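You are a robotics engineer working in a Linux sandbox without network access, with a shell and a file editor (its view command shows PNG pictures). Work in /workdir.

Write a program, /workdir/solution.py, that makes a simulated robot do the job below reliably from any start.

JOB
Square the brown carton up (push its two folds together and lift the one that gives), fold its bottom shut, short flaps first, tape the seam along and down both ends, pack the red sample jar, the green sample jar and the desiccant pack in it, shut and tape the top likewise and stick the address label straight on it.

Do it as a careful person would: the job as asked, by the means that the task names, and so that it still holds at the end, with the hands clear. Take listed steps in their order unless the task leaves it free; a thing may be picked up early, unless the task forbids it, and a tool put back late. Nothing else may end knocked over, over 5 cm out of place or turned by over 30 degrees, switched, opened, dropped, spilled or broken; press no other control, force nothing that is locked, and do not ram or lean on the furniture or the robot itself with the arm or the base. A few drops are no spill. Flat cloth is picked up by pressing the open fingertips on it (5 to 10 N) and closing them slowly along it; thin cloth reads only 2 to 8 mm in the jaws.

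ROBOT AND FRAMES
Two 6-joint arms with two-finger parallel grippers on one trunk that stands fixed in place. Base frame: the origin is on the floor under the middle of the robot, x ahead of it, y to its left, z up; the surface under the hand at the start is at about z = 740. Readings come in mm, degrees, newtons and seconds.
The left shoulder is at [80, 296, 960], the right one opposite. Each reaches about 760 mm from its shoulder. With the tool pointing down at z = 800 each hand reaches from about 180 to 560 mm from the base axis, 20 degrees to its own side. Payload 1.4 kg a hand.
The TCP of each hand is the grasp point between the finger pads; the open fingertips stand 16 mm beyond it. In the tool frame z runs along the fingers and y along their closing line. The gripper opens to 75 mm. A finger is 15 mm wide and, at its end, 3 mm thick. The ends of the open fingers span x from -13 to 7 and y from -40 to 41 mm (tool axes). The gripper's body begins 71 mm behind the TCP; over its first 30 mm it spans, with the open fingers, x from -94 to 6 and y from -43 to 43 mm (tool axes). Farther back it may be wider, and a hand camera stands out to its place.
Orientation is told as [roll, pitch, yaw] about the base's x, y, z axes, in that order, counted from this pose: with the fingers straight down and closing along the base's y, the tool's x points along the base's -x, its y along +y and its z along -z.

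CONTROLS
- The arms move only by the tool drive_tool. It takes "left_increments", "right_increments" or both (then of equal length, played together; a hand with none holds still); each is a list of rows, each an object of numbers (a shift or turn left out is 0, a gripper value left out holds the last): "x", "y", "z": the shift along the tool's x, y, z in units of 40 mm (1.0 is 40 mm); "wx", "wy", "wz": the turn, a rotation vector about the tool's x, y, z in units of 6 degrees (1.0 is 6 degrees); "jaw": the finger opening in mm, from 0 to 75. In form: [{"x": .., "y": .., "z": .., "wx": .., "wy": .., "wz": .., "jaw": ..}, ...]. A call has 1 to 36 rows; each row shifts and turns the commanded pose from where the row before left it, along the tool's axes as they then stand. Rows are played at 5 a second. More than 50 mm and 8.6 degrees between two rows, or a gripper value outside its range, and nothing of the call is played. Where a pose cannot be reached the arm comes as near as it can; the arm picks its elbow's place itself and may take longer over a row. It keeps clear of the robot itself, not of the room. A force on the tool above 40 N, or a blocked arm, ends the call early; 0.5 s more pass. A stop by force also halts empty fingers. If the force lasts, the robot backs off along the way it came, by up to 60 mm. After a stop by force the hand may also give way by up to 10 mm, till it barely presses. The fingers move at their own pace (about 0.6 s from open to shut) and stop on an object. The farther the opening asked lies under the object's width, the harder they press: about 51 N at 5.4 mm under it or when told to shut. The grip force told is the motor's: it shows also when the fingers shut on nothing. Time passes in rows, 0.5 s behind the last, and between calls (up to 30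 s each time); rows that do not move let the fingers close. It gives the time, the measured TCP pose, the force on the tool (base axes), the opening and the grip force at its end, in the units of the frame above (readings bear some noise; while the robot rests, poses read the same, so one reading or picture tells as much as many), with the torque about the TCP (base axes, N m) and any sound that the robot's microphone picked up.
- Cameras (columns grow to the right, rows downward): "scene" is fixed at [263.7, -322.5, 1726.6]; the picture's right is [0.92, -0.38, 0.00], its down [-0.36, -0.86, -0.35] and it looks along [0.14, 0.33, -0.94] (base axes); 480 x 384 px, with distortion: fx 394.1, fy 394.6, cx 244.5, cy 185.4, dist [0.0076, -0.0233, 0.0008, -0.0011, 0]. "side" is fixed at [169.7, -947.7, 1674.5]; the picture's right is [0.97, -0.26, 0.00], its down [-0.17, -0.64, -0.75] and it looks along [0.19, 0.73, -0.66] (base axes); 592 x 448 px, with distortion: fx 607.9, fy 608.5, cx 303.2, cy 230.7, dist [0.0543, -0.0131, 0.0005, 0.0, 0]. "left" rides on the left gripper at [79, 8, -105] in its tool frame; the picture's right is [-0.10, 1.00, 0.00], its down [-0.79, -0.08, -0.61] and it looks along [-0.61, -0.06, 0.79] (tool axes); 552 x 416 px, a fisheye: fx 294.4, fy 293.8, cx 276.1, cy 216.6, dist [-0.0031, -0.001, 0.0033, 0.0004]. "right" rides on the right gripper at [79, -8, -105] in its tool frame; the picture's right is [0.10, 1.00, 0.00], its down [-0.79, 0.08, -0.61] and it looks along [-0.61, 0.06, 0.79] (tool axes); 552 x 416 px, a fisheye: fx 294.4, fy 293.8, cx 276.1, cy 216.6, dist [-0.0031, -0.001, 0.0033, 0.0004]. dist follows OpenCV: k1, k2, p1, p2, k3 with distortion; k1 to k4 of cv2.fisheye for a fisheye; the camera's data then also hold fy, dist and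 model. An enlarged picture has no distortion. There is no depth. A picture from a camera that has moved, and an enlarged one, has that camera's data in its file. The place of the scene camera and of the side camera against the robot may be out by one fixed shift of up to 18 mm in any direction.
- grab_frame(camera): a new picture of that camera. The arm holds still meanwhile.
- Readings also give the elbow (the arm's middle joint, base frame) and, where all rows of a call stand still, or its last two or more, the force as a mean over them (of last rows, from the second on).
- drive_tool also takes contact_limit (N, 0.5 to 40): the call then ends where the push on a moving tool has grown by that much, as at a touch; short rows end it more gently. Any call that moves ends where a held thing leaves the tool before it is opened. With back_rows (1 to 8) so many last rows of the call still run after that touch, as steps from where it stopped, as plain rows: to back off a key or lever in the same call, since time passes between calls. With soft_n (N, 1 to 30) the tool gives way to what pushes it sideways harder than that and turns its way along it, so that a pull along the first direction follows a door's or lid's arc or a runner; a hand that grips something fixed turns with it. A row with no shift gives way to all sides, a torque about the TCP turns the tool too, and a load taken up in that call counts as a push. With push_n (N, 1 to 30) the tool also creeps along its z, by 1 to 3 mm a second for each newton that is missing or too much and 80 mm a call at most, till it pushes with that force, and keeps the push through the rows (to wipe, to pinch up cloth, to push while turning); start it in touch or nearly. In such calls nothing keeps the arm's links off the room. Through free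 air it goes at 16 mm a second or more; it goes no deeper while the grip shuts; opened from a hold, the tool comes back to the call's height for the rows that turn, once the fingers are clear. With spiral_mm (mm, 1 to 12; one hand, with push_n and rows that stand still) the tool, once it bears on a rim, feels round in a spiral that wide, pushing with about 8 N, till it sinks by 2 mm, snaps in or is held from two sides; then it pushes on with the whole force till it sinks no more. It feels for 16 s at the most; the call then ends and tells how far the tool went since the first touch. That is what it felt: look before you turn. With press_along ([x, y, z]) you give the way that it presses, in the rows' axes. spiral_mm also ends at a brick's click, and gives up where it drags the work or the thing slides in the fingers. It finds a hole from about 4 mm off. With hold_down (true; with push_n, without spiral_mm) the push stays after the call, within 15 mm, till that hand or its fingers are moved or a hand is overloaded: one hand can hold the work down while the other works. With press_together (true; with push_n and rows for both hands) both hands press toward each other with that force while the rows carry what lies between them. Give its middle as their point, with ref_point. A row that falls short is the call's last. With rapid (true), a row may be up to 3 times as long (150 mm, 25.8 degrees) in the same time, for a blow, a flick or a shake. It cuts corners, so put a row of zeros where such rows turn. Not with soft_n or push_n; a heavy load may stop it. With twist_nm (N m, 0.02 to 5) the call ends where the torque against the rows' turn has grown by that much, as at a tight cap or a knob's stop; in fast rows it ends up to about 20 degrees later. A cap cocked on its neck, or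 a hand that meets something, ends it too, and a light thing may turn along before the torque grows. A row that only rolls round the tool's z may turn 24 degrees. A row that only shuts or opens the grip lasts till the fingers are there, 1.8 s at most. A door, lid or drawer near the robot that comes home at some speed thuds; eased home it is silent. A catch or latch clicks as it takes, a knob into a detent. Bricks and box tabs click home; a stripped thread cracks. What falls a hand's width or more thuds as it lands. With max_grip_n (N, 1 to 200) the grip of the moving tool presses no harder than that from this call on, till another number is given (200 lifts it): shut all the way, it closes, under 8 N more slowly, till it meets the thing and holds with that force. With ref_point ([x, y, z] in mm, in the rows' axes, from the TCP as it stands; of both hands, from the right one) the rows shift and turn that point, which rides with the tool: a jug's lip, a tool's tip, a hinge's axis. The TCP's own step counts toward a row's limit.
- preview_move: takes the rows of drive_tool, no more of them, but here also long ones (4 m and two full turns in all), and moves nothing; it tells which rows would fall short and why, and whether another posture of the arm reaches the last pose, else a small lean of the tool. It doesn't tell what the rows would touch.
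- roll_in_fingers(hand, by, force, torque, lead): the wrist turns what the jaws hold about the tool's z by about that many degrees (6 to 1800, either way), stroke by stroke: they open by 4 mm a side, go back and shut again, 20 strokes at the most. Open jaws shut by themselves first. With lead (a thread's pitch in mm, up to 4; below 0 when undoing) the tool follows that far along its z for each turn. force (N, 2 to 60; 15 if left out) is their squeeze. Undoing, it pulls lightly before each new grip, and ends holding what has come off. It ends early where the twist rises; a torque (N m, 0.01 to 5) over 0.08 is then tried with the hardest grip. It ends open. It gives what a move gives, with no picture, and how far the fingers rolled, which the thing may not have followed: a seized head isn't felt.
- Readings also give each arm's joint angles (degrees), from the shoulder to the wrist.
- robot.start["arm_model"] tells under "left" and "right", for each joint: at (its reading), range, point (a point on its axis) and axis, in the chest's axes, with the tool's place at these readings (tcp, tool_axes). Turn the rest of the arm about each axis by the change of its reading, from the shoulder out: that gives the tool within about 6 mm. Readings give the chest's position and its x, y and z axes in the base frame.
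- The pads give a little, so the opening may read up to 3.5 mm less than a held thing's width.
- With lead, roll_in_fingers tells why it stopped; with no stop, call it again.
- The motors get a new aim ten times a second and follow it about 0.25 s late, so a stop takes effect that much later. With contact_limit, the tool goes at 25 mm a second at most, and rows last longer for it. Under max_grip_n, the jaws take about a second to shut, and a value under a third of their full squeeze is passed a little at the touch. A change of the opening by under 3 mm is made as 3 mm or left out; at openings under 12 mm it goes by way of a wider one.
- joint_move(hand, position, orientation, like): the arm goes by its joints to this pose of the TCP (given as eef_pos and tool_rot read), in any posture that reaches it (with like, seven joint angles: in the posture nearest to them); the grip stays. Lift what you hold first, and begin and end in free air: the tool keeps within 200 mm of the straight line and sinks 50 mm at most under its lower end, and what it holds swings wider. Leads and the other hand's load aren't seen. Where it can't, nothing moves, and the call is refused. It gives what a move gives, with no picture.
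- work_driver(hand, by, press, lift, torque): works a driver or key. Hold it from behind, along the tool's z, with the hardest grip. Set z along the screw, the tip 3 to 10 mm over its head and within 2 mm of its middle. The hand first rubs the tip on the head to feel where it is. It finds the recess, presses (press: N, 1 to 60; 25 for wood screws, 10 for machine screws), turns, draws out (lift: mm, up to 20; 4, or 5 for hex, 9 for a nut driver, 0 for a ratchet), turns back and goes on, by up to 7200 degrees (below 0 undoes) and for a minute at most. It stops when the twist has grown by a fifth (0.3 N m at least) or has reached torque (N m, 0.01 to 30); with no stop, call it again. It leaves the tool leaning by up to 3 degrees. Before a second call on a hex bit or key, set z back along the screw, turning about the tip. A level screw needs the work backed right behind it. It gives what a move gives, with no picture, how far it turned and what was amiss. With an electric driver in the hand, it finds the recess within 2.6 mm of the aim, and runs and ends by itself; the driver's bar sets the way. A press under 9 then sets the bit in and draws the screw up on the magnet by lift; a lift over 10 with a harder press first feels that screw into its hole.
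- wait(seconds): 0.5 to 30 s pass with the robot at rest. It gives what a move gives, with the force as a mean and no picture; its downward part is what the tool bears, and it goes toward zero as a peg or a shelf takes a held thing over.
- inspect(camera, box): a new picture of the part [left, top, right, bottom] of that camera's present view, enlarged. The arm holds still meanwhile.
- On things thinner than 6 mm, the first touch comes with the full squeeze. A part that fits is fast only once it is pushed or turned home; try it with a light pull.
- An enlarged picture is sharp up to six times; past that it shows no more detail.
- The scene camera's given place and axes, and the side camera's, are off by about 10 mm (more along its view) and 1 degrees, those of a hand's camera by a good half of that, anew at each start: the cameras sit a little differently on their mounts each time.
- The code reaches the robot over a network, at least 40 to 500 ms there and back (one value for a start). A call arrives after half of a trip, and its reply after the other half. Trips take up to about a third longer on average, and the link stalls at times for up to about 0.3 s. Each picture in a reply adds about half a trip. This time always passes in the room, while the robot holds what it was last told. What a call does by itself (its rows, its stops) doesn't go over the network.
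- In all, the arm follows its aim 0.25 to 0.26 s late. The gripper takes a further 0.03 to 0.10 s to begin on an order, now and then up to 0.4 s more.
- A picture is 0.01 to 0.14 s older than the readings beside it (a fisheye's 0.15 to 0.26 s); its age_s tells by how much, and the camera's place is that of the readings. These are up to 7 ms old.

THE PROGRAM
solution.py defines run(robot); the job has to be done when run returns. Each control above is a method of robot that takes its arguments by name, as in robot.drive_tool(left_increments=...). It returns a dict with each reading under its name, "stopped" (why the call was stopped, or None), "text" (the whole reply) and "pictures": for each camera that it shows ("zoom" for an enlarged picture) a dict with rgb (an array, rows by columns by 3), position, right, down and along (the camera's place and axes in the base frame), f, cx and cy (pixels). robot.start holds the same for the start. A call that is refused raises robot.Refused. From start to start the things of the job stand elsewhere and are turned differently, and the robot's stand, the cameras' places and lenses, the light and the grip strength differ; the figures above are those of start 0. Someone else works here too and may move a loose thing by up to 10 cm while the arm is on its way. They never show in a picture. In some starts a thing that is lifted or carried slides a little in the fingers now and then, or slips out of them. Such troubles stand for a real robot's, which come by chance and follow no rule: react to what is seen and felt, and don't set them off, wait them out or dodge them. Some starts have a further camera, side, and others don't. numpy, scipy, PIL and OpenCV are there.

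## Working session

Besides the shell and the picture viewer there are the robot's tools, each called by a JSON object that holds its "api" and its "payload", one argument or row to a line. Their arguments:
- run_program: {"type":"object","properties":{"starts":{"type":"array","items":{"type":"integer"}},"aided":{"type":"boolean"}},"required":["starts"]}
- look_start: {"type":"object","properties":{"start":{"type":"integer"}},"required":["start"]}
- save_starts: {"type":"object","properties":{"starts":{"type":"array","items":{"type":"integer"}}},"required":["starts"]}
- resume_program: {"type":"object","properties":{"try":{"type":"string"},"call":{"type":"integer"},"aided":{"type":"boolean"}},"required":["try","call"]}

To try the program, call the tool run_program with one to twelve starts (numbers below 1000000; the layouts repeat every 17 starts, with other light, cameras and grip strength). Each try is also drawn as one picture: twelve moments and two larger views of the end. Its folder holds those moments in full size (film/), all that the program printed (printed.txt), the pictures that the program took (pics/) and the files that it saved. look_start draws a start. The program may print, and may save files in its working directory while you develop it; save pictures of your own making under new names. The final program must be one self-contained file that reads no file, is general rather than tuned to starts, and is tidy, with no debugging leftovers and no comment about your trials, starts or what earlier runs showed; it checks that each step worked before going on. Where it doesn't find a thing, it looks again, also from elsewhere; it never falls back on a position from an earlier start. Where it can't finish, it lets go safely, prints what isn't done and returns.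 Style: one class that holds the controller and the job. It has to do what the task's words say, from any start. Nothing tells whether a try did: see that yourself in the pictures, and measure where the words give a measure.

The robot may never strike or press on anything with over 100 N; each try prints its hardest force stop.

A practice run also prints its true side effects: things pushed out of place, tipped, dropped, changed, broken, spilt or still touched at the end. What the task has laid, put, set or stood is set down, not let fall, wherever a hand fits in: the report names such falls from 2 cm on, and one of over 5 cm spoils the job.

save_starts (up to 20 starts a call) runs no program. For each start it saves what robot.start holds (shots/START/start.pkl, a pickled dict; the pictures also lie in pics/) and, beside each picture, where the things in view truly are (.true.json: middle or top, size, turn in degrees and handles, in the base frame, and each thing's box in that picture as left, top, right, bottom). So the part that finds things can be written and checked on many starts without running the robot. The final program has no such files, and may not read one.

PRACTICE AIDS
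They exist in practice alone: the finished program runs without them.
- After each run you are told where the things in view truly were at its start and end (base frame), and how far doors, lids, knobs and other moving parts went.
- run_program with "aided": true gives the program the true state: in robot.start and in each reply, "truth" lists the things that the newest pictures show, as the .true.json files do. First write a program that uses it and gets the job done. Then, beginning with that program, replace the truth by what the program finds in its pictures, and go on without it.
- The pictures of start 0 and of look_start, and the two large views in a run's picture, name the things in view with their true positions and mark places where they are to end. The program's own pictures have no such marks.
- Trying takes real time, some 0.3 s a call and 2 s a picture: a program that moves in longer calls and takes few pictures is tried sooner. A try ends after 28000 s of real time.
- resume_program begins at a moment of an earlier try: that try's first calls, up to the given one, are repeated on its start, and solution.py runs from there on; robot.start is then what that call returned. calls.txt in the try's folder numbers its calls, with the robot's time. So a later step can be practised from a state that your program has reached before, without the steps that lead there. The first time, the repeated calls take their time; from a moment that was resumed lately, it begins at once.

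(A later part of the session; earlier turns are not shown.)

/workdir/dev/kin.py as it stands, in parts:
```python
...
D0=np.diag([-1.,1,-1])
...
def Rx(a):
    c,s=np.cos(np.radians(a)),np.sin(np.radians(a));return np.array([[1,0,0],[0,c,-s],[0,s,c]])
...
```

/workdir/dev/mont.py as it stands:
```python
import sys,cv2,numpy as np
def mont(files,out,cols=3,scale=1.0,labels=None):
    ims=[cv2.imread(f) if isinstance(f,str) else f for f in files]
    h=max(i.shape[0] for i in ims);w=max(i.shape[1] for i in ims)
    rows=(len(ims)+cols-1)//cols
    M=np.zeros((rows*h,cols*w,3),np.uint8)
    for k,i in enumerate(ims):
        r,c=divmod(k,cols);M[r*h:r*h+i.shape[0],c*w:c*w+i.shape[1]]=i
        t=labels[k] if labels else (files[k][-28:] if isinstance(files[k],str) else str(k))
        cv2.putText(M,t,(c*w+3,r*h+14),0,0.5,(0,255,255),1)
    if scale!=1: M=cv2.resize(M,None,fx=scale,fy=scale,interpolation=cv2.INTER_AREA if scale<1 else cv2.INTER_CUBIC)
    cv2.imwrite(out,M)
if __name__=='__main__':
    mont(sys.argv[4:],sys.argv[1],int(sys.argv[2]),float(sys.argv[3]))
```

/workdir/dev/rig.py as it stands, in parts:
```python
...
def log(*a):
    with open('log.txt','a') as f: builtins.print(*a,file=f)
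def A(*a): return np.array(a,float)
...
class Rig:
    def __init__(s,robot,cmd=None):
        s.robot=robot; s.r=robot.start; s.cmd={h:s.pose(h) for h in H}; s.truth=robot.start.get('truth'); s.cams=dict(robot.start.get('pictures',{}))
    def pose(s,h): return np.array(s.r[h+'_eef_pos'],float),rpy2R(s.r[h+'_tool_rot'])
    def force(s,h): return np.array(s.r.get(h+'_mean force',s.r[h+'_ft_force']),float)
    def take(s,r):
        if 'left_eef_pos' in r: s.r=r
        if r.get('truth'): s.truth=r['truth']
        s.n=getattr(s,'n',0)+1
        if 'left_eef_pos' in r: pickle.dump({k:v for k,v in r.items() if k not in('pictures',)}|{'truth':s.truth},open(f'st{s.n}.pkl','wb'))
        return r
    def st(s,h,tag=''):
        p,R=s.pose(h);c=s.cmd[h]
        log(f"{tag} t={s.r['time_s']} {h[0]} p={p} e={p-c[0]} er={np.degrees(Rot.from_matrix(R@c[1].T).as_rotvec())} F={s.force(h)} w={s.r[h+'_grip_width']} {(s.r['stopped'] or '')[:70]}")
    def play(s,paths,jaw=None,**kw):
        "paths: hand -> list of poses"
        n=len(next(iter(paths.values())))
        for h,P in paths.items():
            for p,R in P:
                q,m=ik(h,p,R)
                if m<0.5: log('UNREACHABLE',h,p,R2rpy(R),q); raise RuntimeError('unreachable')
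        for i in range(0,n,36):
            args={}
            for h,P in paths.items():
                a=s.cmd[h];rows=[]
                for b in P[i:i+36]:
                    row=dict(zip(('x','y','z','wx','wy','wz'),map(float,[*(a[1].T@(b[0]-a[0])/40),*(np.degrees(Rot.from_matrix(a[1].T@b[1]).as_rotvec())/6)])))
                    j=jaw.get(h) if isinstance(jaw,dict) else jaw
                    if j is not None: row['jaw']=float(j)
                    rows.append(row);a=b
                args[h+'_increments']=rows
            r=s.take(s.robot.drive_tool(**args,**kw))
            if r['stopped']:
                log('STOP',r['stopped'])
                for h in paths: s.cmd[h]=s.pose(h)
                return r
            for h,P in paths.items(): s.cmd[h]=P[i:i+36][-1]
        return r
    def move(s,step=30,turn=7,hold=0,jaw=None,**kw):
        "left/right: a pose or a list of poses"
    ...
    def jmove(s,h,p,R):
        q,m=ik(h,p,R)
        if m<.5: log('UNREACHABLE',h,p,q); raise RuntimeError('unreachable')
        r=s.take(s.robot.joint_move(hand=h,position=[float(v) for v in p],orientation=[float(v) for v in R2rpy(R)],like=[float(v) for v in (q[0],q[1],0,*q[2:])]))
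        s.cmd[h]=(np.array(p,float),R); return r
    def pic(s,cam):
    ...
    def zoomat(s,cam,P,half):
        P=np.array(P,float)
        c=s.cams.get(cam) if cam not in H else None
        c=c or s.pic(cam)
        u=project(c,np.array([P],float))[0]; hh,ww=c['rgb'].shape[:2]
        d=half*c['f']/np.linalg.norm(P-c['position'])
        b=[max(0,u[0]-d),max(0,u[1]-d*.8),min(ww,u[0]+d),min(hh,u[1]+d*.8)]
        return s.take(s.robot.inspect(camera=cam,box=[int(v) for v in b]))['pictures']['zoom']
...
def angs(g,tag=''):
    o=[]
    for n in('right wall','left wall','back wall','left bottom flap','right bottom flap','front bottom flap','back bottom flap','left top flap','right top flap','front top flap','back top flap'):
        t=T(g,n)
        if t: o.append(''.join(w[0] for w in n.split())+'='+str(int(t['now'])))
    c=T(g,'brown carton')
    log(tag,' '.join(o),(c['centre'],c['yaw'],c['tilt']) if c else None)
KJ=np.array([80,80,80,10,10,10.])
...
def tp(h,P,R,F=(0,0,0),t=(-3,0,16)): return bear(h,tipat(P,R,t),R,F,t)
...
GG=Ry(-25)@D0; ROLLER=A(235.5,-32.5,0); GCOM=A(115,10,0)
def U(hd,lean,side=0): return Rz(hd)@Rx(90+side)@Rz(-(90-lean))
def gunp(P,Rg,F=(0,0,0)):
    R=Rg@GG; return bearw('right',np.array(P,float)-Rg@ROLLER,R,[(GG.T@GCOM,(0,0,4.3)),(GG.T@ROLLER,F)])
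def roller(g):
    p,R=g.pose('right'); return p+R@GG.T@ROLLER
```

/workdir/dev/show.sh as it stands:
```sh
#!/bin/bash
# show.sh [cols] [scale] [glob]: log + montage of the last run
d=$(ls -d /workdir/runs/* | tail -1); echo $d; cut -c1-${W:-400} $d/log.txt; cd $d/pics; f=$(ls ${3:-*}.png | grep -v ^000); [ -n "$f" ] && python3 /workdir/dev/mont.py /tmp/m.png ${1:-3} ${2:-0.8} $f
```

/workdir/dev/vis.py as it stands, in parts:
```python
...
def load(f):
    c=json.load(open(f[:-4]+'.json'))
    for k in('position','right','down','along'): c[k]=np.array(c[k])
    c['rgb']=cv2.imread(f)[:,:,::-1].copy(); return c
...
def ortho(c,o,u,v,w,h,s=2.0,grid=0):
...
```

View /tmp/m.png

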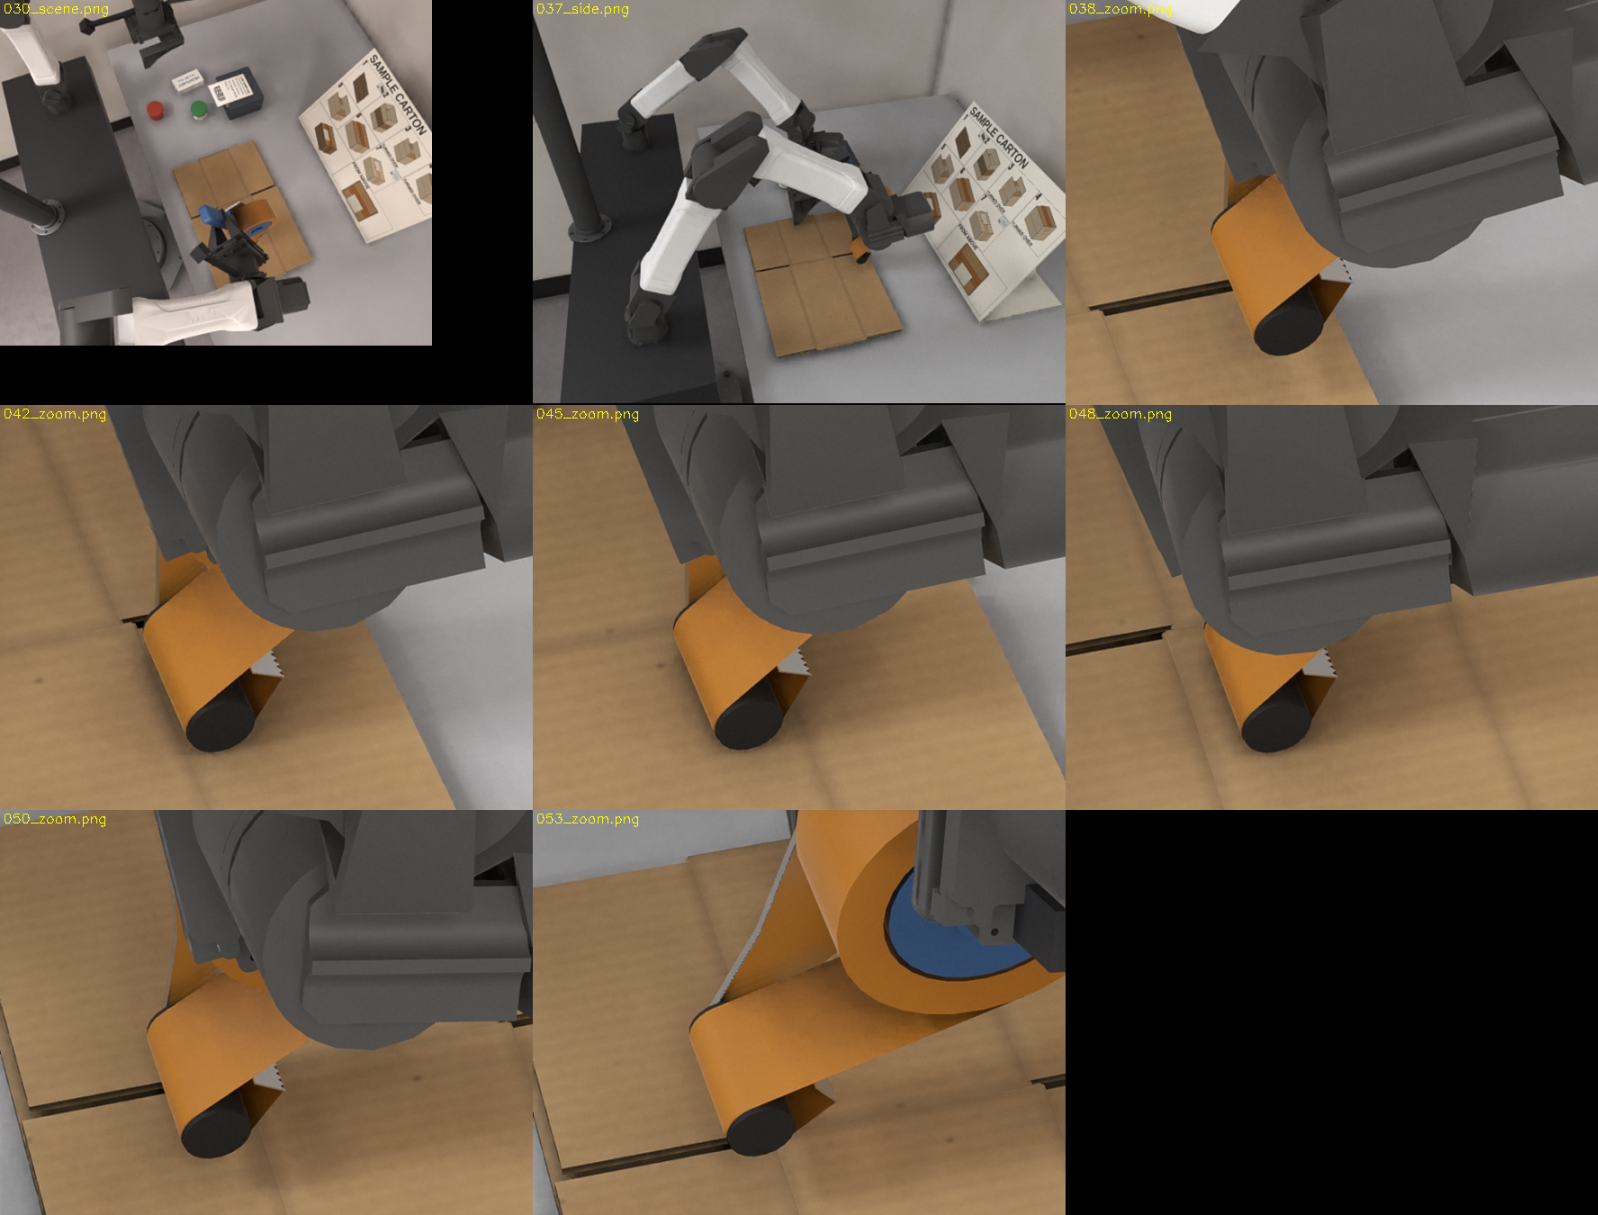

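```bash
cd /workdir; tail -3 runs/016_start0/calls.txt; python3 - <<'E'
s=open('/workdir/dev/rig.py').read()
s=s.replace("""        s.n=getattr(s,'n',0)+1
        if 'left_eef_pos' in r: pickle.dump({k:v for k,v in r.items() if k not in('pictures',)}|{'truth':s.truth},open(f'st{s.n}.pkl','wb'))
        return r""","""        s.n=getattr(s,'n',0)+1; s.save()
        return r
    def save(s): pickle.dump({k:v for k,v in s.r.items() if k not in('pictures',)}|{'truth':s.truth,'cmd':s.cmd,'mem':s.mem},open(f'st{s.n}.pkl','wb'))
    def resume(s,run,n):
        d=pickle.load(open(f'/workdir/runs/{run}/st{n}.pkl','rb')); s.cmd=d['cmd']; s.mem=d['mem']; s.n=n; s.truth=s.truth or d['truth']
        if hasattr(s.robot,'P'): s.robot.P=dict(s.cmd); s.robot.r.update(d); s.truth=d['truth']; s.r=d""")
s=s.replace("s.robot=robot; s.r=robot.start;","s.robot=robot; s.mem={}; s.n=0; s.r=robot.start;")
s=s.replace("""                for h in paths: s.cmd[h]=s.pose(h)
                return r
            for h,P in paths.items(): s.cmd[h]=P[i:i+36][-1]
""","""                for h in paths: s.cmd[h]=s.pose(h)
                s.save(); return r
            for h,P in paths.items(): s.cmd[h]=P[i:i+36][-1]
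            s.save()
""")
s=s.replace("s.cmd[h]=(np.array(p,float),R); return r","s.cmd[h]=(np.array(p,float),R); s.save(); return r")
s=s.replace("""    def st(s,h,tag=''):""","""    def st(s,h,tag=''):
        tag=f'#{s.n} {tag}'""")
s=s.replace("    log(tag,' '.join(o)","    log(f'#{g.n}',tag,' '.join(o)")
open('/workdir/dev/rig.py','w').write(s)
E
cat > solution.py <<'E'
import sys; sys.path.insert(0,'/workdir/dev')
from rig import *
def run(robot):
    g=Rig(robot); g.n=23; g.cmd['right']=(A(330,-200,1050),U(0,30)@GG)
    g.move(left=tp('left',[410,15,780],Rx(-20)@D0),jaw=0)
    g.move(left=tp('left',[410,15,745],Rx(-20)@D0),step=6)
    g.move(left=tp('left',[410,15,748],Rx(-20)@D0,(0,0,-12)),step=10)
    def go(P,lean,F=(0,0,0),pic=1,**k):
        g.move(right=gunp(P,U(0,lean,4),F),hold=2,**k); log(g.n,P,lean,F,'->',roller(g),g.force('right'),g.r['right_torque'],g.r['text'][-300:] if 'ound' in g.r['text'] else '')
        if pic: g.zoomat('side',roller(g)+A(40,0,0),110); log([(t['name'],t['centre'],t.get('yaw'),t.get('tilt'),t.get('foot_top_z')) for t in g.truth if 'gun' in t['name'] or 'tape' in t['name']])
    go([490,-150,800],15,pic=0)
    go([490,-150,762],15,step=5,pic=0)
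    go([490,-150,762],15,(0,0,-8),step=5)
    go([460,-150,762],15,(0,0,-8),step=5)
    go([430,-150,762],15,(0,0,-8),step=5)
    go([370,-150,762],15,(0,0,-8),step=5)
    go([330,-150,775],5,step=5)
    go([330,-130,775],-15,step=8,turn=3)
E
python3 dev/dry.py /tmp/s.pkl
```

```text
39 53.1 s inspect
40 56.5 s drive_tool
41 56.6 s inspect
calls 17 margins {'left': np.float64(6.590165639798059), 'right': np.float64(12.277193398952377)}
```

{"api": "resume_program", "payload": {
  "try": "014_start0",
  "call": 23,
  "aided": true
}}

```text
start 0: the program ran to its end; ended at 58 s after 18 calls; force stops 0; side effects: parcel left is still touched; parcel gun is still touched; picture: runs/017_start0/film.png
truly, at the start (base frame, mm): brown carton middle [412.0, -70.0, 742.0], turned -90.0 degrees; red sample jar middle [300.0, 237.0, 760.0], turned 121.0 degrees; brown carton inside top [367.0, -70.0, 823.0], turned -90.0 degrees; green sample jar middle [424.0, 189.0, 760.0], turned -6.0 degrees; desiccant pack middle [430.0, 304.0, 752.0], turned -174.0 degrees; address label middle [527.0, 190.0, 815.0], turned -90.0 degrees; brown carton left bottom flap middle [325.0, -35.0, 748.0], turned to 0.0 degrees (shut 90.0, open 0.0); brown carton front bottom flap middle [321.0, -70.0, 742.0], turned to 0.0 degrees (shut 90.0, open 0.0); brown carton left wall middle [412.0, -35.0, 748.0], turned to 2.0 degrees (shut 90.0, open 0.0); brown carton back bottom flap middle [321.0, -230.0, 751.0], turned to 0.0 degrees (shut 90.0, open 0.0); brown carton right bottom flap middle [324.0, -265.0, 745.0], turned to -0.0 degrees (shut 90.0, open 0.0); brown carton back wall middle [412.0, -230.0, 751.0], turned to 178.0 degrees (shut 90.0, open 0.0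); brown carton left top flap middle [499.0, -35.0, 748.0], turned to 0.0 degrees (shut 90.0, open 0.0); brown carton front top flap middle [503.0, -70.0, 742.0], turned to 0.0 degrees (shut 90.0, open 0.0); brown carton right wall middle [412.0, -265.0, 745.0], turned to 2.0 degrees (shut 90.0, open 0.0); brown carton back top flap middle [503.0, -230.0, 751.0], turned to 0.0 degrees (shut 90.0, open 0.0)
truly, at the end (base frame, mm): brown carton middle [412.0, -70.0, 742.0], turned -90.0 degrees; red sample jar middle [300.0, 237.0, 760.0], turned 121.0 degrees; brown carton inside top [367.0, -70.0, 823.0], turned -90.0 degrees; green sample jar middle [424.0, 189.0, 760.0], turned -6.0 degrees; desiccant pack middle [430.0, 304.0, 752.0], turned -174.0 degrees; address label middle [527.0, 190.0, 815.0], turned -90.0 degrees; brown carton left wall middle [412.0, -35.0, 748.0], turned to 2.0 degrees (shut 90.0, open 0.0); brown carton left bottom flap middle [325.0, -35.0, 748.0], turned to 0.0 degrees (shut 90.0, open 0.0); brown carton left top flap middle [499.0, -35.0, 748.0], turned to 0.0 degrees (shut 90.0, open 0.0); blue tape gun middle [416.0, -139.0, 894.0], turned -179.0 degrees; brown carton front bottom flap middle [321.0, -70.0, 742.0], turned to 0.1 degrees (shut 90.0, open 0.0); brown carton front top flap middle [503.0, -70.0, 742.0], turned to 0.1 degrees (shut 90.0, open 0.0); label feeder middle [553.0, 190.0, 777.0], turned -90.0 degrees; brown carton back wall middle [412.0, -230.0, 751.0], turned to 178.0 degrees (shut 90.0, open 0.0); brown carton back bottom flap middle [321.0, -230.0, 751.0], turned to 0.4 degrees (shut 90.0, open 0.0); brown carton back top flap middle [503.0, -230.0, 751.0], turned to 0.4 degrees (shut 90.0, open 0.0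)
truly, parts that move: brown carton left bottom flap turns from 90 (shut) to 0 (open) degrees: 0 at the start, 0 to 0 on the way, 0 at the end; brown carton front bottom flap turns from 90 (shut) to 0 (open) degrees: 0 at the start, 0 to 0.1 on the way, 0.1 at the end; brown carton left wall turns from 90 (shut) to 0 (open) degrees: 2 at the start, 2 to 2 on the way, 2 at the end; brown carton back bottom flap turns from 90 (shut) to 0 (open) degrees: 0 at the start, 0 to 0.4 on the way, 0.4 at the end; brown carton right bottom flap turns from 90 (shut) to 0 (open) degrees: -0 at the start, -0 to -0 on the way, -0 at the end; brown carton back wall turns from 90 (shut) to 0 (open) degrees: 178 at the start, 178 to 178 on the way, 178 at the end; brown carton left top flap turns from 90 (shut) to 0 (open) degrees: 0 at the start, 0 to 0 on the way, 0 at the end; brown carton front top flap turns from 90 (shut) to 0 (open) degrees: 0 at the start, 0 to 0.1 on the way, 0.1 at the end
```

```bash
cd /workdir; dev/show.sh 3 0.9 '*zoom'
```

```text
/workdir/runs/017_start0
27 [490, -150, 800] 15 (0, 0, 0) -> [ 489.2 -152.2  803.2] [-5.1  2.1 -4.6] [-0.06, 0.17, 0.0] 
28 [490, -150, 762] 15 (0, 0, 0) -> [ 496.2 -148.   776.6] [ 0.2 -0.8 -0.4] [-0.19, 0.22, -0.03] 
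29 [490, -150, 762] 15 (0, 0, -8) -> [ 498.2 -148.3  772.8] [-1.8  0.6  6.4] [-0.05, -0.09, -0.02] 
[('blue tape gun', [508.0, -158.0, 914.0], 3.0, 91, [749.0, 1079.0])]
32 [460, -150, 762] 15 (0, 0, -8) -> [ 489.9 -148.9  772.7] [ 3.9 -1.4  5.2] [-0.02, -0.47, -0.02] 
[('blue tape gun', [491.0, -157.0, 915.0], 2.0, 90, [749.0, 1080.0])]
34 [430, -150, 762] 15 (0, 0, -8) -> [ 456.5 -148.8  773. ] [ 3.5 -0.9  5.2] [-0.01, -0.44, -0.01] 
[('blue tape gun', [457.0, -155.0, 915.0], 2.0, 90, [749.0, 1081.0])]
36 [370, -150, 762] 15 (0, 0, -8) -> [ 400.4 -148.2  772.8] [ 3.2 -0.3  5.7] [-0.09, -0.47, -0.02] 
[('blue tape gun', [399.0, -156.0, 915.0], 3.0, 90, [749.0, 1081.0])]
38 [330, -150, 775] 5 (0, 0, 0) -> [ 325.2 -142.3  778.4] [-2.3  1.  -4.9] [0.07, 0.09, -0.04] 
[('blue tape gun', [366.0, -156.0, 913.0], 15.0, 91, [755.0, 1071.0])]
40 [330, -130, 775] -15 (0, 0, 0) -> [ 329.7 -126.6  778.4] [-4.8  1.5 -3.9] [-0.02, -0.12, -0.06] 
[('blue tape gun', [416.0, -139.0, 894.0], -179.0, 90, [730.0, 1059.0])]
```

View /tmp/m.png

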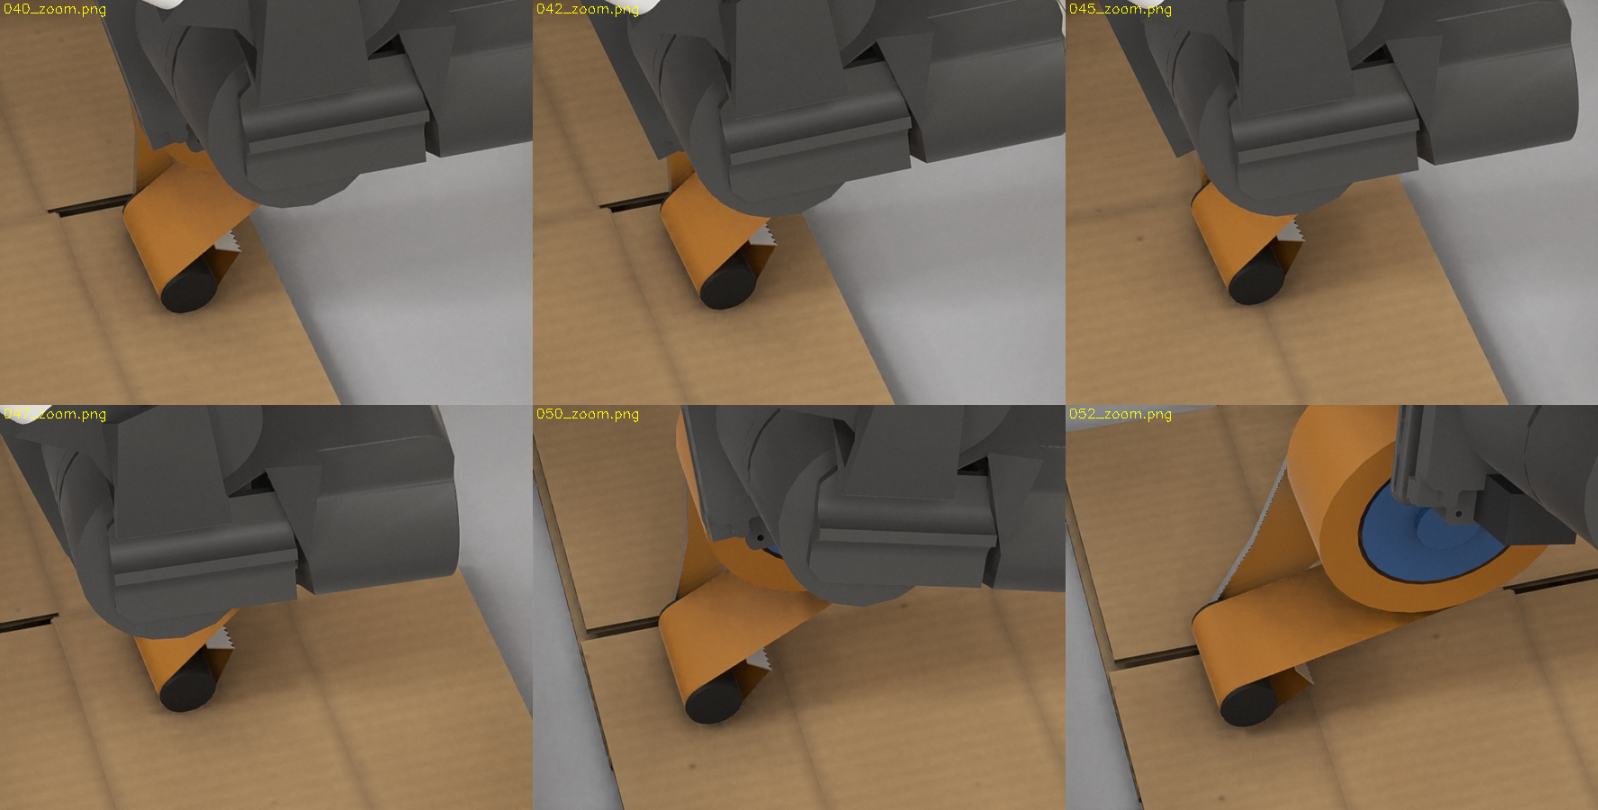

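```bash
cd /workdir; cat > solution.py <<'E'
import sys; sys.path.insert(0,'/workdir/dev')
from rig import *
def run(robot):
    g=Rig(robot); g.resume('017_start0',27)
    def go(P,lean,F=(0,0,0),pic=0,hold=2,**k):
        g.move(right=gunp(P,U(0,lean,4),F),hold=hold,**k); log(g.n,P,lean,F,'->',roller(g),g.force('right'),g.r['right_torque'],set(g.r)-set(robot.start))
        if pic: g.zoomat('side',roller(g)+A(30,0,0),90); log([(t['name'],t['centre'],t.get('yaw'),t.get('tilt'),t.get('foot_top_z')) for t in g.truth if 'gun' in t['name'] or 'tape' in t['name']])
    go([500,-150,772],15,step=5)
    go([500,-150,772],15,(0,0,-20),step=8,hold=10)
    go([460,-150,772],15,(0,0,-20),step=5,pic=1)
    go([460,-150,785],15,step=10)
    go([500,-150,785],50,step=20)
    go([500,-150,770],50,(0,0,-10),step=8,hold=5)
    go([450,-150,770],50,(0,0,-10),step=5,pic=1)
    log(g.r['text'])
    go([450,-150,785],50,step=10)
    go([340,-130,785],-10,step=20)
    go([340,-130,772],-10,(0,0,-8),step=8,hold=3)
    go([340,-115,772],-25,(0,0,-8),step=8,turn=3,pic=1)
    go([320,-105,772],-38,(0,0,-8),step=8,turn=3,pic=1)
    go([310,-115,772],-10,(0,0,-8),step=8,turn=3,pic=1)
E
python3 dev/dry.py
```

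```text
UNREACHABLE right [ 485.  -122.2  933.3] [ -46.7   58.6 -127.3] [ 1.1 58.7 63.1 88.2 24.4 81.6]
    go([320,-105,772],-38,(0,0,-8),step=8,turn=3,pic=1)
    ~~^^^^^^^^^^^^^^^^^^^^^^^^^^^^^^^^^^^^^^^^^^^^^^^^^
  File "/workdir/solution.py", line 6, in go
    g.move(right=gunp(P,U(0,lean,4),F),hold=hold,**k); log(g.n,P,lean,F,'->',roller(g),g.force('right'),g.r['right_torque'],set(g.r)-set(robot.start))
    ~~~~~~^^^^^^^^^^^^^^^^^^^^^^^^^^^^^^^^^^^^^^^^^^^
  File "/workdir/dev/rig.py", line 70, in move
    return s.play(paths,jaw,**kw)
           ~~~~~~^^^^^^^^^^^^^^^^
  File "/workdir/dev/rig.py", line 41, in play
    if m<0.5: log('UNREACHABLE',h,p,R2rpy(R),q); raise RuntimeError('unreachable')
                                                 ^^^^^^^^^^^^^^^^^^^^^^^^^^^^^^^^^
RuntimeError: unreachable

calls 14 margins {'left': 99, 'right': np.float64(7.447456373368084)}
```

```bash
cd /workdir; sed -i 's/go(\[320,-105,772\],-38/go([315,-95,772],-38/' solution.py; python3 dev/dry.py
```

```text
UNREACHABLE right [ 487.2 -107.8  922.4] [ -51.9   56.5 -131.3] [ 2.9 61.6 60.7 88.7 23.4 84.5]
    go([315,-95,772],-38,(0,0,-8),step=8,turn=3,pic=1)
    ~~^^^^^^^^^^^^^^^^^^^^^^^^^^^^^^^^^^^^^^^^^^^^^^^^
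  File "/workdir/solution.py", line 6, in go
    g.move(right=gunp(P,U(0,lean,4),F),hold=hold,**k); log(g.n,P,lean,F,'->',roller(g),g.force('right'),g.r['right_torque'],set(g.r)-set(robot.start))
    ~~~~~~^^^^^^^^^^^^^^^^^^^^^^^^^^^^^^^^^^^^^^^^^^^
  File "/workdir/dev/rig.py", line 70, in move
    return s.play(paths,jaw,**kw)
           ~~~~~~^^^^^^^^^^^^^^^^
  File "/workdir/dev/rig.py", line 41, in play
    if m<0.5: log('UNREACHABLE',h,p,R2rpy(R),q); raise RuntimeError('unreachable')
                                                 ^^^^^^^^^^^^^^^^^^^^^^^^^^^^^^^^^
RuntimeError: unreachable

calls 14 margins {'left': 99, 'right': np.float64(7.447456373368084)}
```

{"api": "resume_program", "payload": {
  "try": "017_start0",
  "call": 27,
  "aided": true
}}

```text
start 0: the program crashed; ended at 35 s after 0 calls; force stops 0; side effects: parcel left is still touched; parcel gun is still touched; picture: runs/018_start0/film.png
truly, at the start (base frame, mm): brown carton middle [412.0, -70.0, 742.0], turned -90.0 degrees; red sample jar middle [300.0, 237.0, 760.0], turned 121.0 degrees; brown carton inside top [367.0, -70.0, 823.0], turned -90.0 degrees; green sample jar middle [424.0, 189.0, 760.0], turned -6.0 degrees; desiccant pack middle [430.0, 304.0, 752.0], turned -174.0 degrees; address label middle [527.0, 190.0, 815.0], turned -90.0 degrees; brown carton left bottom flap middle [325.0, -35.0, 748.0], turned to 0.0 degrees (shut 90.0, open 0.0); brown carton front bottom flap middle [321.0, -70.0, 742.0], turned to 0.0 degrees (shut 90.0, open 0.0); brown carton left wall middle [412.0, -35.0, 748.0], turned to 2.0 degrees (shut 90.0, open 0.0); brown carton back bottom flap middle [321.0, -230.0, 751.0], turned to 0.0 degrees (shut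 90.0, open 0.0); brown carton right bottom flap middle [324.0, -265.0, 745.0], turned to -0.0 degrees (shut 90.0, open 0.0); brown carton back wall middle [412.0, -230.0, 751.0], turned to 178.0 degrees (shut 90.0, open 0.0); brown carton left top flap middle [499.0, -35.0, 748.0], turned to 0.0 degrees (shut 90.0, open 0.0); brown carton front top flap middle [503.0, -70.0, 742.0], turned to 0.0 degrees (shut 90.0, open 0.0); brown carton right wall middle [412.0, -265.0, 745.0], turned to 2.0 degrees (shut 90.0, open 0.0); brown carton back top flap middle [503.0, -230.0, 751.0], turned to 0.0 degrees (shut 90.0, open 0.0)
truly, at the end (base frame, mm): brown carton middle [412.0, -70.0, 742.0], turned -90.0 degrees; red sample jar middle [300.0, 237.0, 760.0], turned 121.0 degrees; brown carton inside top [367.0, -70.0, 823.0], turned -90.0 degrees; green sample jar middle [424.0, 189.0, 760.0], turned -6.0 degrees; desiccant pack middle [430.0, 304.0, 752.0], turned -174.0 degrees; address label middle [527.0, 190.0, 815.0], turned -90.0 degrees; brown carton left wall middle [412.0, -35.0, 748.0], turned to 2.0 degrees (shut 90.0, open 0.0); brown carton left bottom flap middle [325.0, -35.0, 748.0], turned to 0.0 degrees (shut 90.0, open 0.0); brown carton left top flap middle [499.0, -35.0, 748.0], turned to 0.0 degrees (shut 90.0, open 0.0); blue tape gun middle [502.0, -162.0, 946.0], turned -5.0 degrees; brown carton front bottom flap middle [321.0, -70.0, 742.0], turned to 0.0 degrees (shut 90.0, open 0.0); brown carton front top flap middle [503.0, -70.0, 742.0], turned to 0.0 degrees (shut 90.0, open 0.0); label feeder middle [553.0, 190.0, 777.0], turned -90.0 degrees; brown carton back wall middle [412.0, -230.0, 751.0], turned to 178.0 degrees (shut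 90.0, open 0.0); brown carton back bottom flap middle [321.0, -230.0, 751.0], turned to 0.0 degrees (shut 90.0, open 0.0); brown carton back top flap middle [503.0, -230.0, 751.0], turned to 0.0 degrees (shut 90.0, open 0.0)
truly, parts that move: brown carton left bottom flap turns from 90 (shut) to 0 (open) degrees: 0 at the start, 0 to 0 on the way, 0 at the end; brown carton front bottom flap turns from 90 (shut) to 0 (open) degrees: 0 at the start, 0 to 0 on the way, 0 at the end; brown carton left wall turns from 90 (shut) to 0 (open) degrees: 2 at the start, 2 to 2 on the way, 2 at the end; brown carton back bottom flap turns from 90 (shut) to 0 (open) degrees: 0 at the start, 0 to 0 on the way, 0 at the end; brown carton right bottom flap turns from 90 (shut) to 0 (open) degrees: -0 at the start, -0 to -0 on the way, -0 at the end; brown carton back wall turns from 90 (shut) to 0 (open) degrees: 178 at the start, 178 to 178 on the way, 178 at the end; brown carton left top flap turns from 90 (shut) to 0 (open) degrees: 0 at the start, 0 to 0 on the way, 0 at the end; brown carton front top flap turns from 90 (shut) to 0 (open) degrees: 0 at the start, 0 to 0 on the way, 0 at the end
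Traceback (most recent call last):
  File "solution.py", line 4, in run
    g=Rig(robot); g.resume('017_start0',27)
                  ~~~~~~~~^^^^^^^^^^^^^^^^^
  File "/workdir/dev/rig.py", line 30, in resume
    if hasattr(s.robot,'P'): s.robot.P=dict(s.cmd); s.robot.r.update(d); s.truth=d['truth']; s.r=d
                                                    ^^^^^^^^^^^^^^^^
AttributeError: 'function' object has no attribute 'update'
```

```bash
cd /workdir; W=1200 dev/show.sh 3 0.9 '*zoom'
```

```text
/workdir/runs/018_start0cut: /workdir/runs/018_start0/log.txt: No such file or directory
dev/show.sh: line 3: cd: /workdir/runs/018_start0/pics: No such file or directory
ls: cannot access '*zoom.png': No such file or directory
```

View /tmp/m.png

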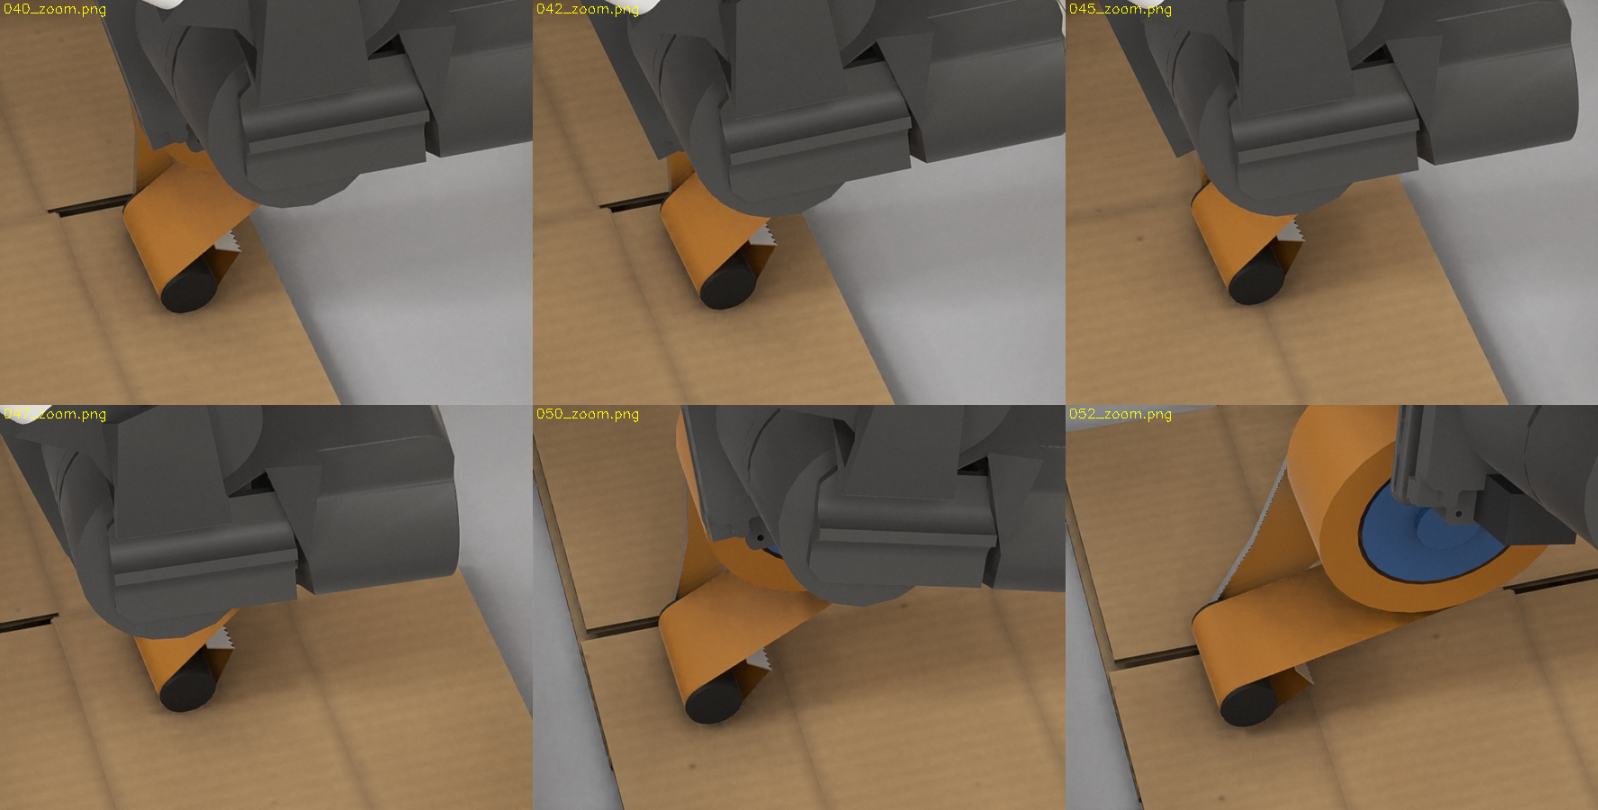

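```bash
cd /workdir; sed -i "s/if hasattr(s.robot,'P'):/if type(s.robot).__name__=='Fake':/" dev/rig.py; sed -i 's/go(\[315,-95,772\],-38/go([295,-85,772],-38/' solution.py; sed -i 's/^d=/rm -f \/tmp\/m.png; d=/' dev/show.sh; python3 dev/dry.py
```

```text
calls 18 margins {'left': 99, 'right': np.float64(7.447456373368084)}
```

{"api": "resume_program", "payload": {
  "try": "017_start0",
  "call": 27,
  "aided": true
}}

```text
start 0: the program ran to its end; ended at 77 s after 19 calls; force stops 0; side effects: parcel left is still touched; parcel gun is still touched; picture: runs/019_start0/film.png
truly, at the start (base frame, mm): brown carton middle [412.0, -70.0, 742.0], turned -90.0 degrees; red sample jar middle [300.0, 237.0, 760.0], turned 121.0 degrees; brown carton inside top [367.0, -70.0, 823.0], turned -90.0 degrees; green sample jar middle [424.0, 189.0, 760.0], turned -6.0 degrees; desiccant pack middle [430.0, 304.0, 752.0], turned -174.0 degrees; address label middle [527.0, 190.0, 815.0], turned -90.0 degrees; brown carton left bottom flap middle [325.0, -35.0, 748.0], turned to 0.0 degrees (shut 90.0, open 0.0); brown carton front bottom flap middle [321.0, -70.0, 742.0], turned to 0.0 degrees (shut 90.0, open 0.0); brown carton left wall middle [412.0, -35.0, 748.0], turned to 2.0 degrees (shut 90.0, open 0.0); brown carton back bottom flap middle [321.0, -230.0, 751.0], turned to 0.0 degrees (shut 90.0, open 0.0); brown carton right bottom flap middle [324.0, -265.0, 745.0], turned to -0.0 degrees (shut 90.0, open 0.0); brown carton back wall middle [412.0, -230.0, 751.0], turned to 178.0 degrees (shut 90.0, open 0.0); brown carton left top flap middle [499.0, -35.0, 748.0], turned to 0.0 degrees (shut 90.0, open 0.0); brown carton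 front top flap middle [503.0, -70.0, 742.0], turned to 0.0 degrees (shut 90.0, open 0.0); brown carton right wall middle [412.0, -265.0, 745.0], turned to 2.0 degrees (shut 90.0, open 0.0); brown carton back top flap middle [503.0, -230.0, 751.0], turned to 0.0 degrees (shut 90.0, open 0.0)
truly, at the end (base frame, mm): brown carton middle [412.0, -70.0, 742.0], turned -90.0 degrees; red sample jar middle [300.0, 237.0, 760.0], turned 121.0 degrees; brown carton inside top [367.0, -70.0, 823.0], turned -90.0 degrees; green sample jar middle [424.0, 189.0, 760.0], turned -6.0 degrees; desiccant pack middle [430.0, 304.0, 752.0], turned -174.0 degrees; address label middle [527.0, 190.0, 815.0], turned -90.0 degrees; brown carton left wall middle [412.0, -35.0, 748.0], turned to 2.0 degrees (shut 90.0, open 0.0); brown carton left bottom flap middle [324.0, -35.0, 748.0], turned to 0.2 degrees (shut 90.0, open 0.0); brown carton left top flap middle [499.0, -35.0, 748.0], turned to 0.0 degrees (shut 90.0, open 0.0); blue tape gun middle [378.0, -124.0, 891.0], turned -171.0 degrees; brown carton front bottom flap middle [321.0, -70.0, 742.0], turned to 0.0 degrees (shut 90.0, open 0.0); brown carton front top flap middle [503.0, -70.0, 742.0], turned to 0.1 degrees (shut 90.0, open 0.0); label feeder middle [553.0, 190.0, 777.0], turned -90.0 degrees; brown carton back wall middle [412.0, -230.0, 751.0], turned to 178.0 degrees (shut 90.0, open 0.0); brown carton back bottom flap middle [321.0, -230.0, 751.0], turned to 0.5 degrees (shut 90.0, open 0.0); brown carton back top flap middle [503.0, -230.0, 751.0], turned to 0.4 degrees (shut 90.0, open 0.0)
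truly, parts that move: brown carton left bottom flap turns from 90 (shut) to 0 (open) degrees: 0 at the start, 0 to 0.3 on the way, 0.2 at the end; brown carton front bottom flap turns from 90 (shut) to 0 (open) degrees: 0 at the start, 0 to 0.1 on the way, 0 at the end; brown carton left wall turns from 90 (shut) to 0 (open) degrees: 2 at the start, 2 to 2 on the way, 2 at the end; brown carton back bottom flap turns from 90 (shut) to 0 (open) degrees: 0 at the start, 0 to 0.5 on the way, 0.5 at the end; brown carton right bottom flap turns from 90 (shut) to 0 (open) degrees: -0 at the start, -0 to -0 on the way, -0 at the end; brown carton back wall turns from 90 (shut) to 0 (open) degrees: 178 at the start, 178 to 178 on the way, 178 at the end; brown carton left top flap turns from 90 (shut) to 0 (open) degrees: 0 at the start, 0 to 0 on the way, 0 at the end; brown carton front top flap turns from 90 (shut) to 0 (open) degrees: 0 at the start, 0 to 0.1 on the way, 0.1 at the end
```

```bash
cd /workdir; W=1200 dev/show.sh 3 0.8 '*zoom'
```

```text
/workdir/runs/019_start0
28 [500, -150, 772] 15 (0, 0, 0) -> [ 499.1 -152.9  776.5] [-2.   0.2 -2.8] [-0.09, 0.2, -0.03] set()
29 [500, -150, 772] 15 (0, 0, -20) -> [ 490.1 -159.   761.6] [-1.3  0.4 14.4] [0.1, -0.32, 0.01] set()
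30 [460, -150, 772] 15 (0, 0, -20) -> [ 482.2 -162.7  762.2] [ 3.2  0.1 11.6] [0.31, -0.81, 0.03] set()
[('blue tape gun', [485.0, -161.0, 915.0], -5.0, 88, [748.0, 1081.0])]
33 [460, -150, 785] 15 (0, 0, 0) -> [ 454.  -152.4  776.7] [ 2.  -1.7 -6.2] [-0.08, 0.17, 0.03] set()
34 [500, -150, 785] 50 (0, 0, 0) -> [ 498.9 -150.3  780.9] [ 2.9 -1.2 -6. ] [-0.05, 0.44, -0.03] set()
35 [500, -150, 770] 50 (0, 0, -10) -> [ 498.7 -152.5  767.2] [-1.6  0.5  7.2] [-0.17, -1.1, -0.06] set()
36 [450, -150, 770] 50 (0, 0, -10) -> [ 456.8 -156.9  766.9] [2.2 0.7 3.7] [-0.01, -1.22, 0.02] set()
[('blue tape gun', [384.0, -158.0, 892.0], -2.0, 90, [748.0, 1036.0])]
time_s: 58.8
left_eef_pos: [408.9, 21.7, 764.2]
left_tool_rot: [-19.6, -0.6, 0.1]
left_ft_force: [1.5, -2.4, 12.2]
left_mean force: [1.08, -0.17, 12.19]
left_torque: [0.0, -0.01, 0.02]
left_grip_width: 0.0
left_gripper_force: 35.1
left_joint angles: [29.6, 50.3, 0.0, 85.7, 33.5, 73.4, 31.1]
left_elbow: [254.0, 189.8, 1128.8]
right_eef_pos: [296.3, -162.0, 942.2]
right_tool_rot: [73.4, 36.7, -30.6]
right_ft_force: [2.5, -0.5, 3.7]
right_mean force: [2.22, 0.68, 3.72]
right_torque: [-0.01, -1.22, 0.02]
right_grip_width: 21.9
right_gripper_force: 51.3
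right_joint angles: [-8.6, 2.2, 0.0, 159.6, -23.0, 17.7, 80.4]
right_elbow: [89.9, -304.0, 1224.0]
right joints allow a turn about the tool's z of: [30.0, -220.0]
chest position: [-0.2, -0.0, 960.1]
chest axes: [[1.0, 0.0, 0.0002], [0.0, 1.0, 0.0], [-0.0002, 0.0, 1.0]]
38 [450, -150, 785] 50 (0, 0, 0) -> [ 446.8 -147.8  780.4] [ 1.8 -0.9 -6.1] [-0.03, 0.34, -0.01] set()
39 [340, -130, 785] -10 (0, 0, 0) -> [ 338.1 -126.   789.5] [-4.8  1.6 -4.1] [0.03, -0.02, -0.04] set()
40 [340, -130, 772] -10 (0, 0, -8) -> [ 350.  -141.1  764.4] [ 1.3 -0.5  3.5] [-0.15, 0.41, 0.0] set()
41 [340, -115, 772] -25 (0, 0, -8) -> [ 345.2 -125.4  761.3] [-4.9  0.2  2.3] [-0.07, 0.64, 0.08] set()
[('blue tape gun', [448.0, -129.0, 874.0], -173.0, 89, [708.0, 1040.0])]
43 [295, -85, 772] -38 (0, 0, -8) -> [301.8 -94.9 759.8] [-5.7  0.1  4. ] [-0.16, 0.83, 0.1] set()
[('blue tape gun', [426.0, -99.0, 849.0], -174.0, 89, [688.0, 1010.0])]
45 [310, -115, 772] -10 (0, 0, -8) -> [ 301.3 -118.7  764.1] [ 3.5 -0.7  0.9] [0.21, 0.59, -0.05] set()
[('blue tape gun', [378.0, -124.0, 891.0], -171.0, 89, [726.0, 1055.0])]
```

View /tmp/m.png

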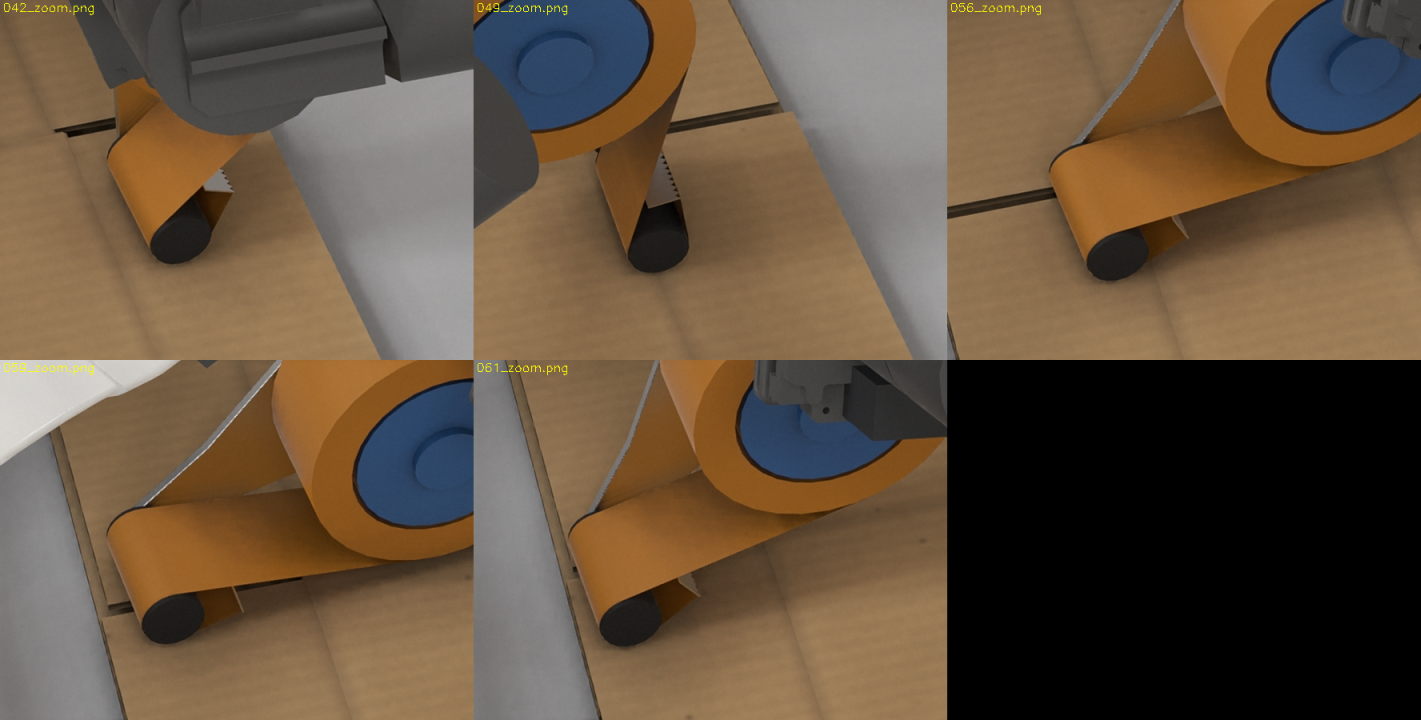

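```bash
cd /workdir
cd dev; python3 - <<'E'
from vis import *
from mont import mont
ims=[]
for s in range(17):
    acc=None
    for cam in('scene','side'):
        c=load(f'../shots/{s}/pics/000_{cam}.png')
        im=ortho(c,[0,0,745],[0,-1,0],[1,0,0],(-450,700),(150,900),0.36)
        acc=im if acc is None else np.where((acc.sum(2)==0)[...,None],im,acc)
    for y in(-300,0,300): acc[::3,int((450-y)*.36)]=(0,255,0)
    for x in(300,500,700): acc[int((900-x)*.36),::3]=(0,255,0)
    ims.append(acc)
mont(ims,'/tmp/m.png',4)
E
```

```text
(no output)
```

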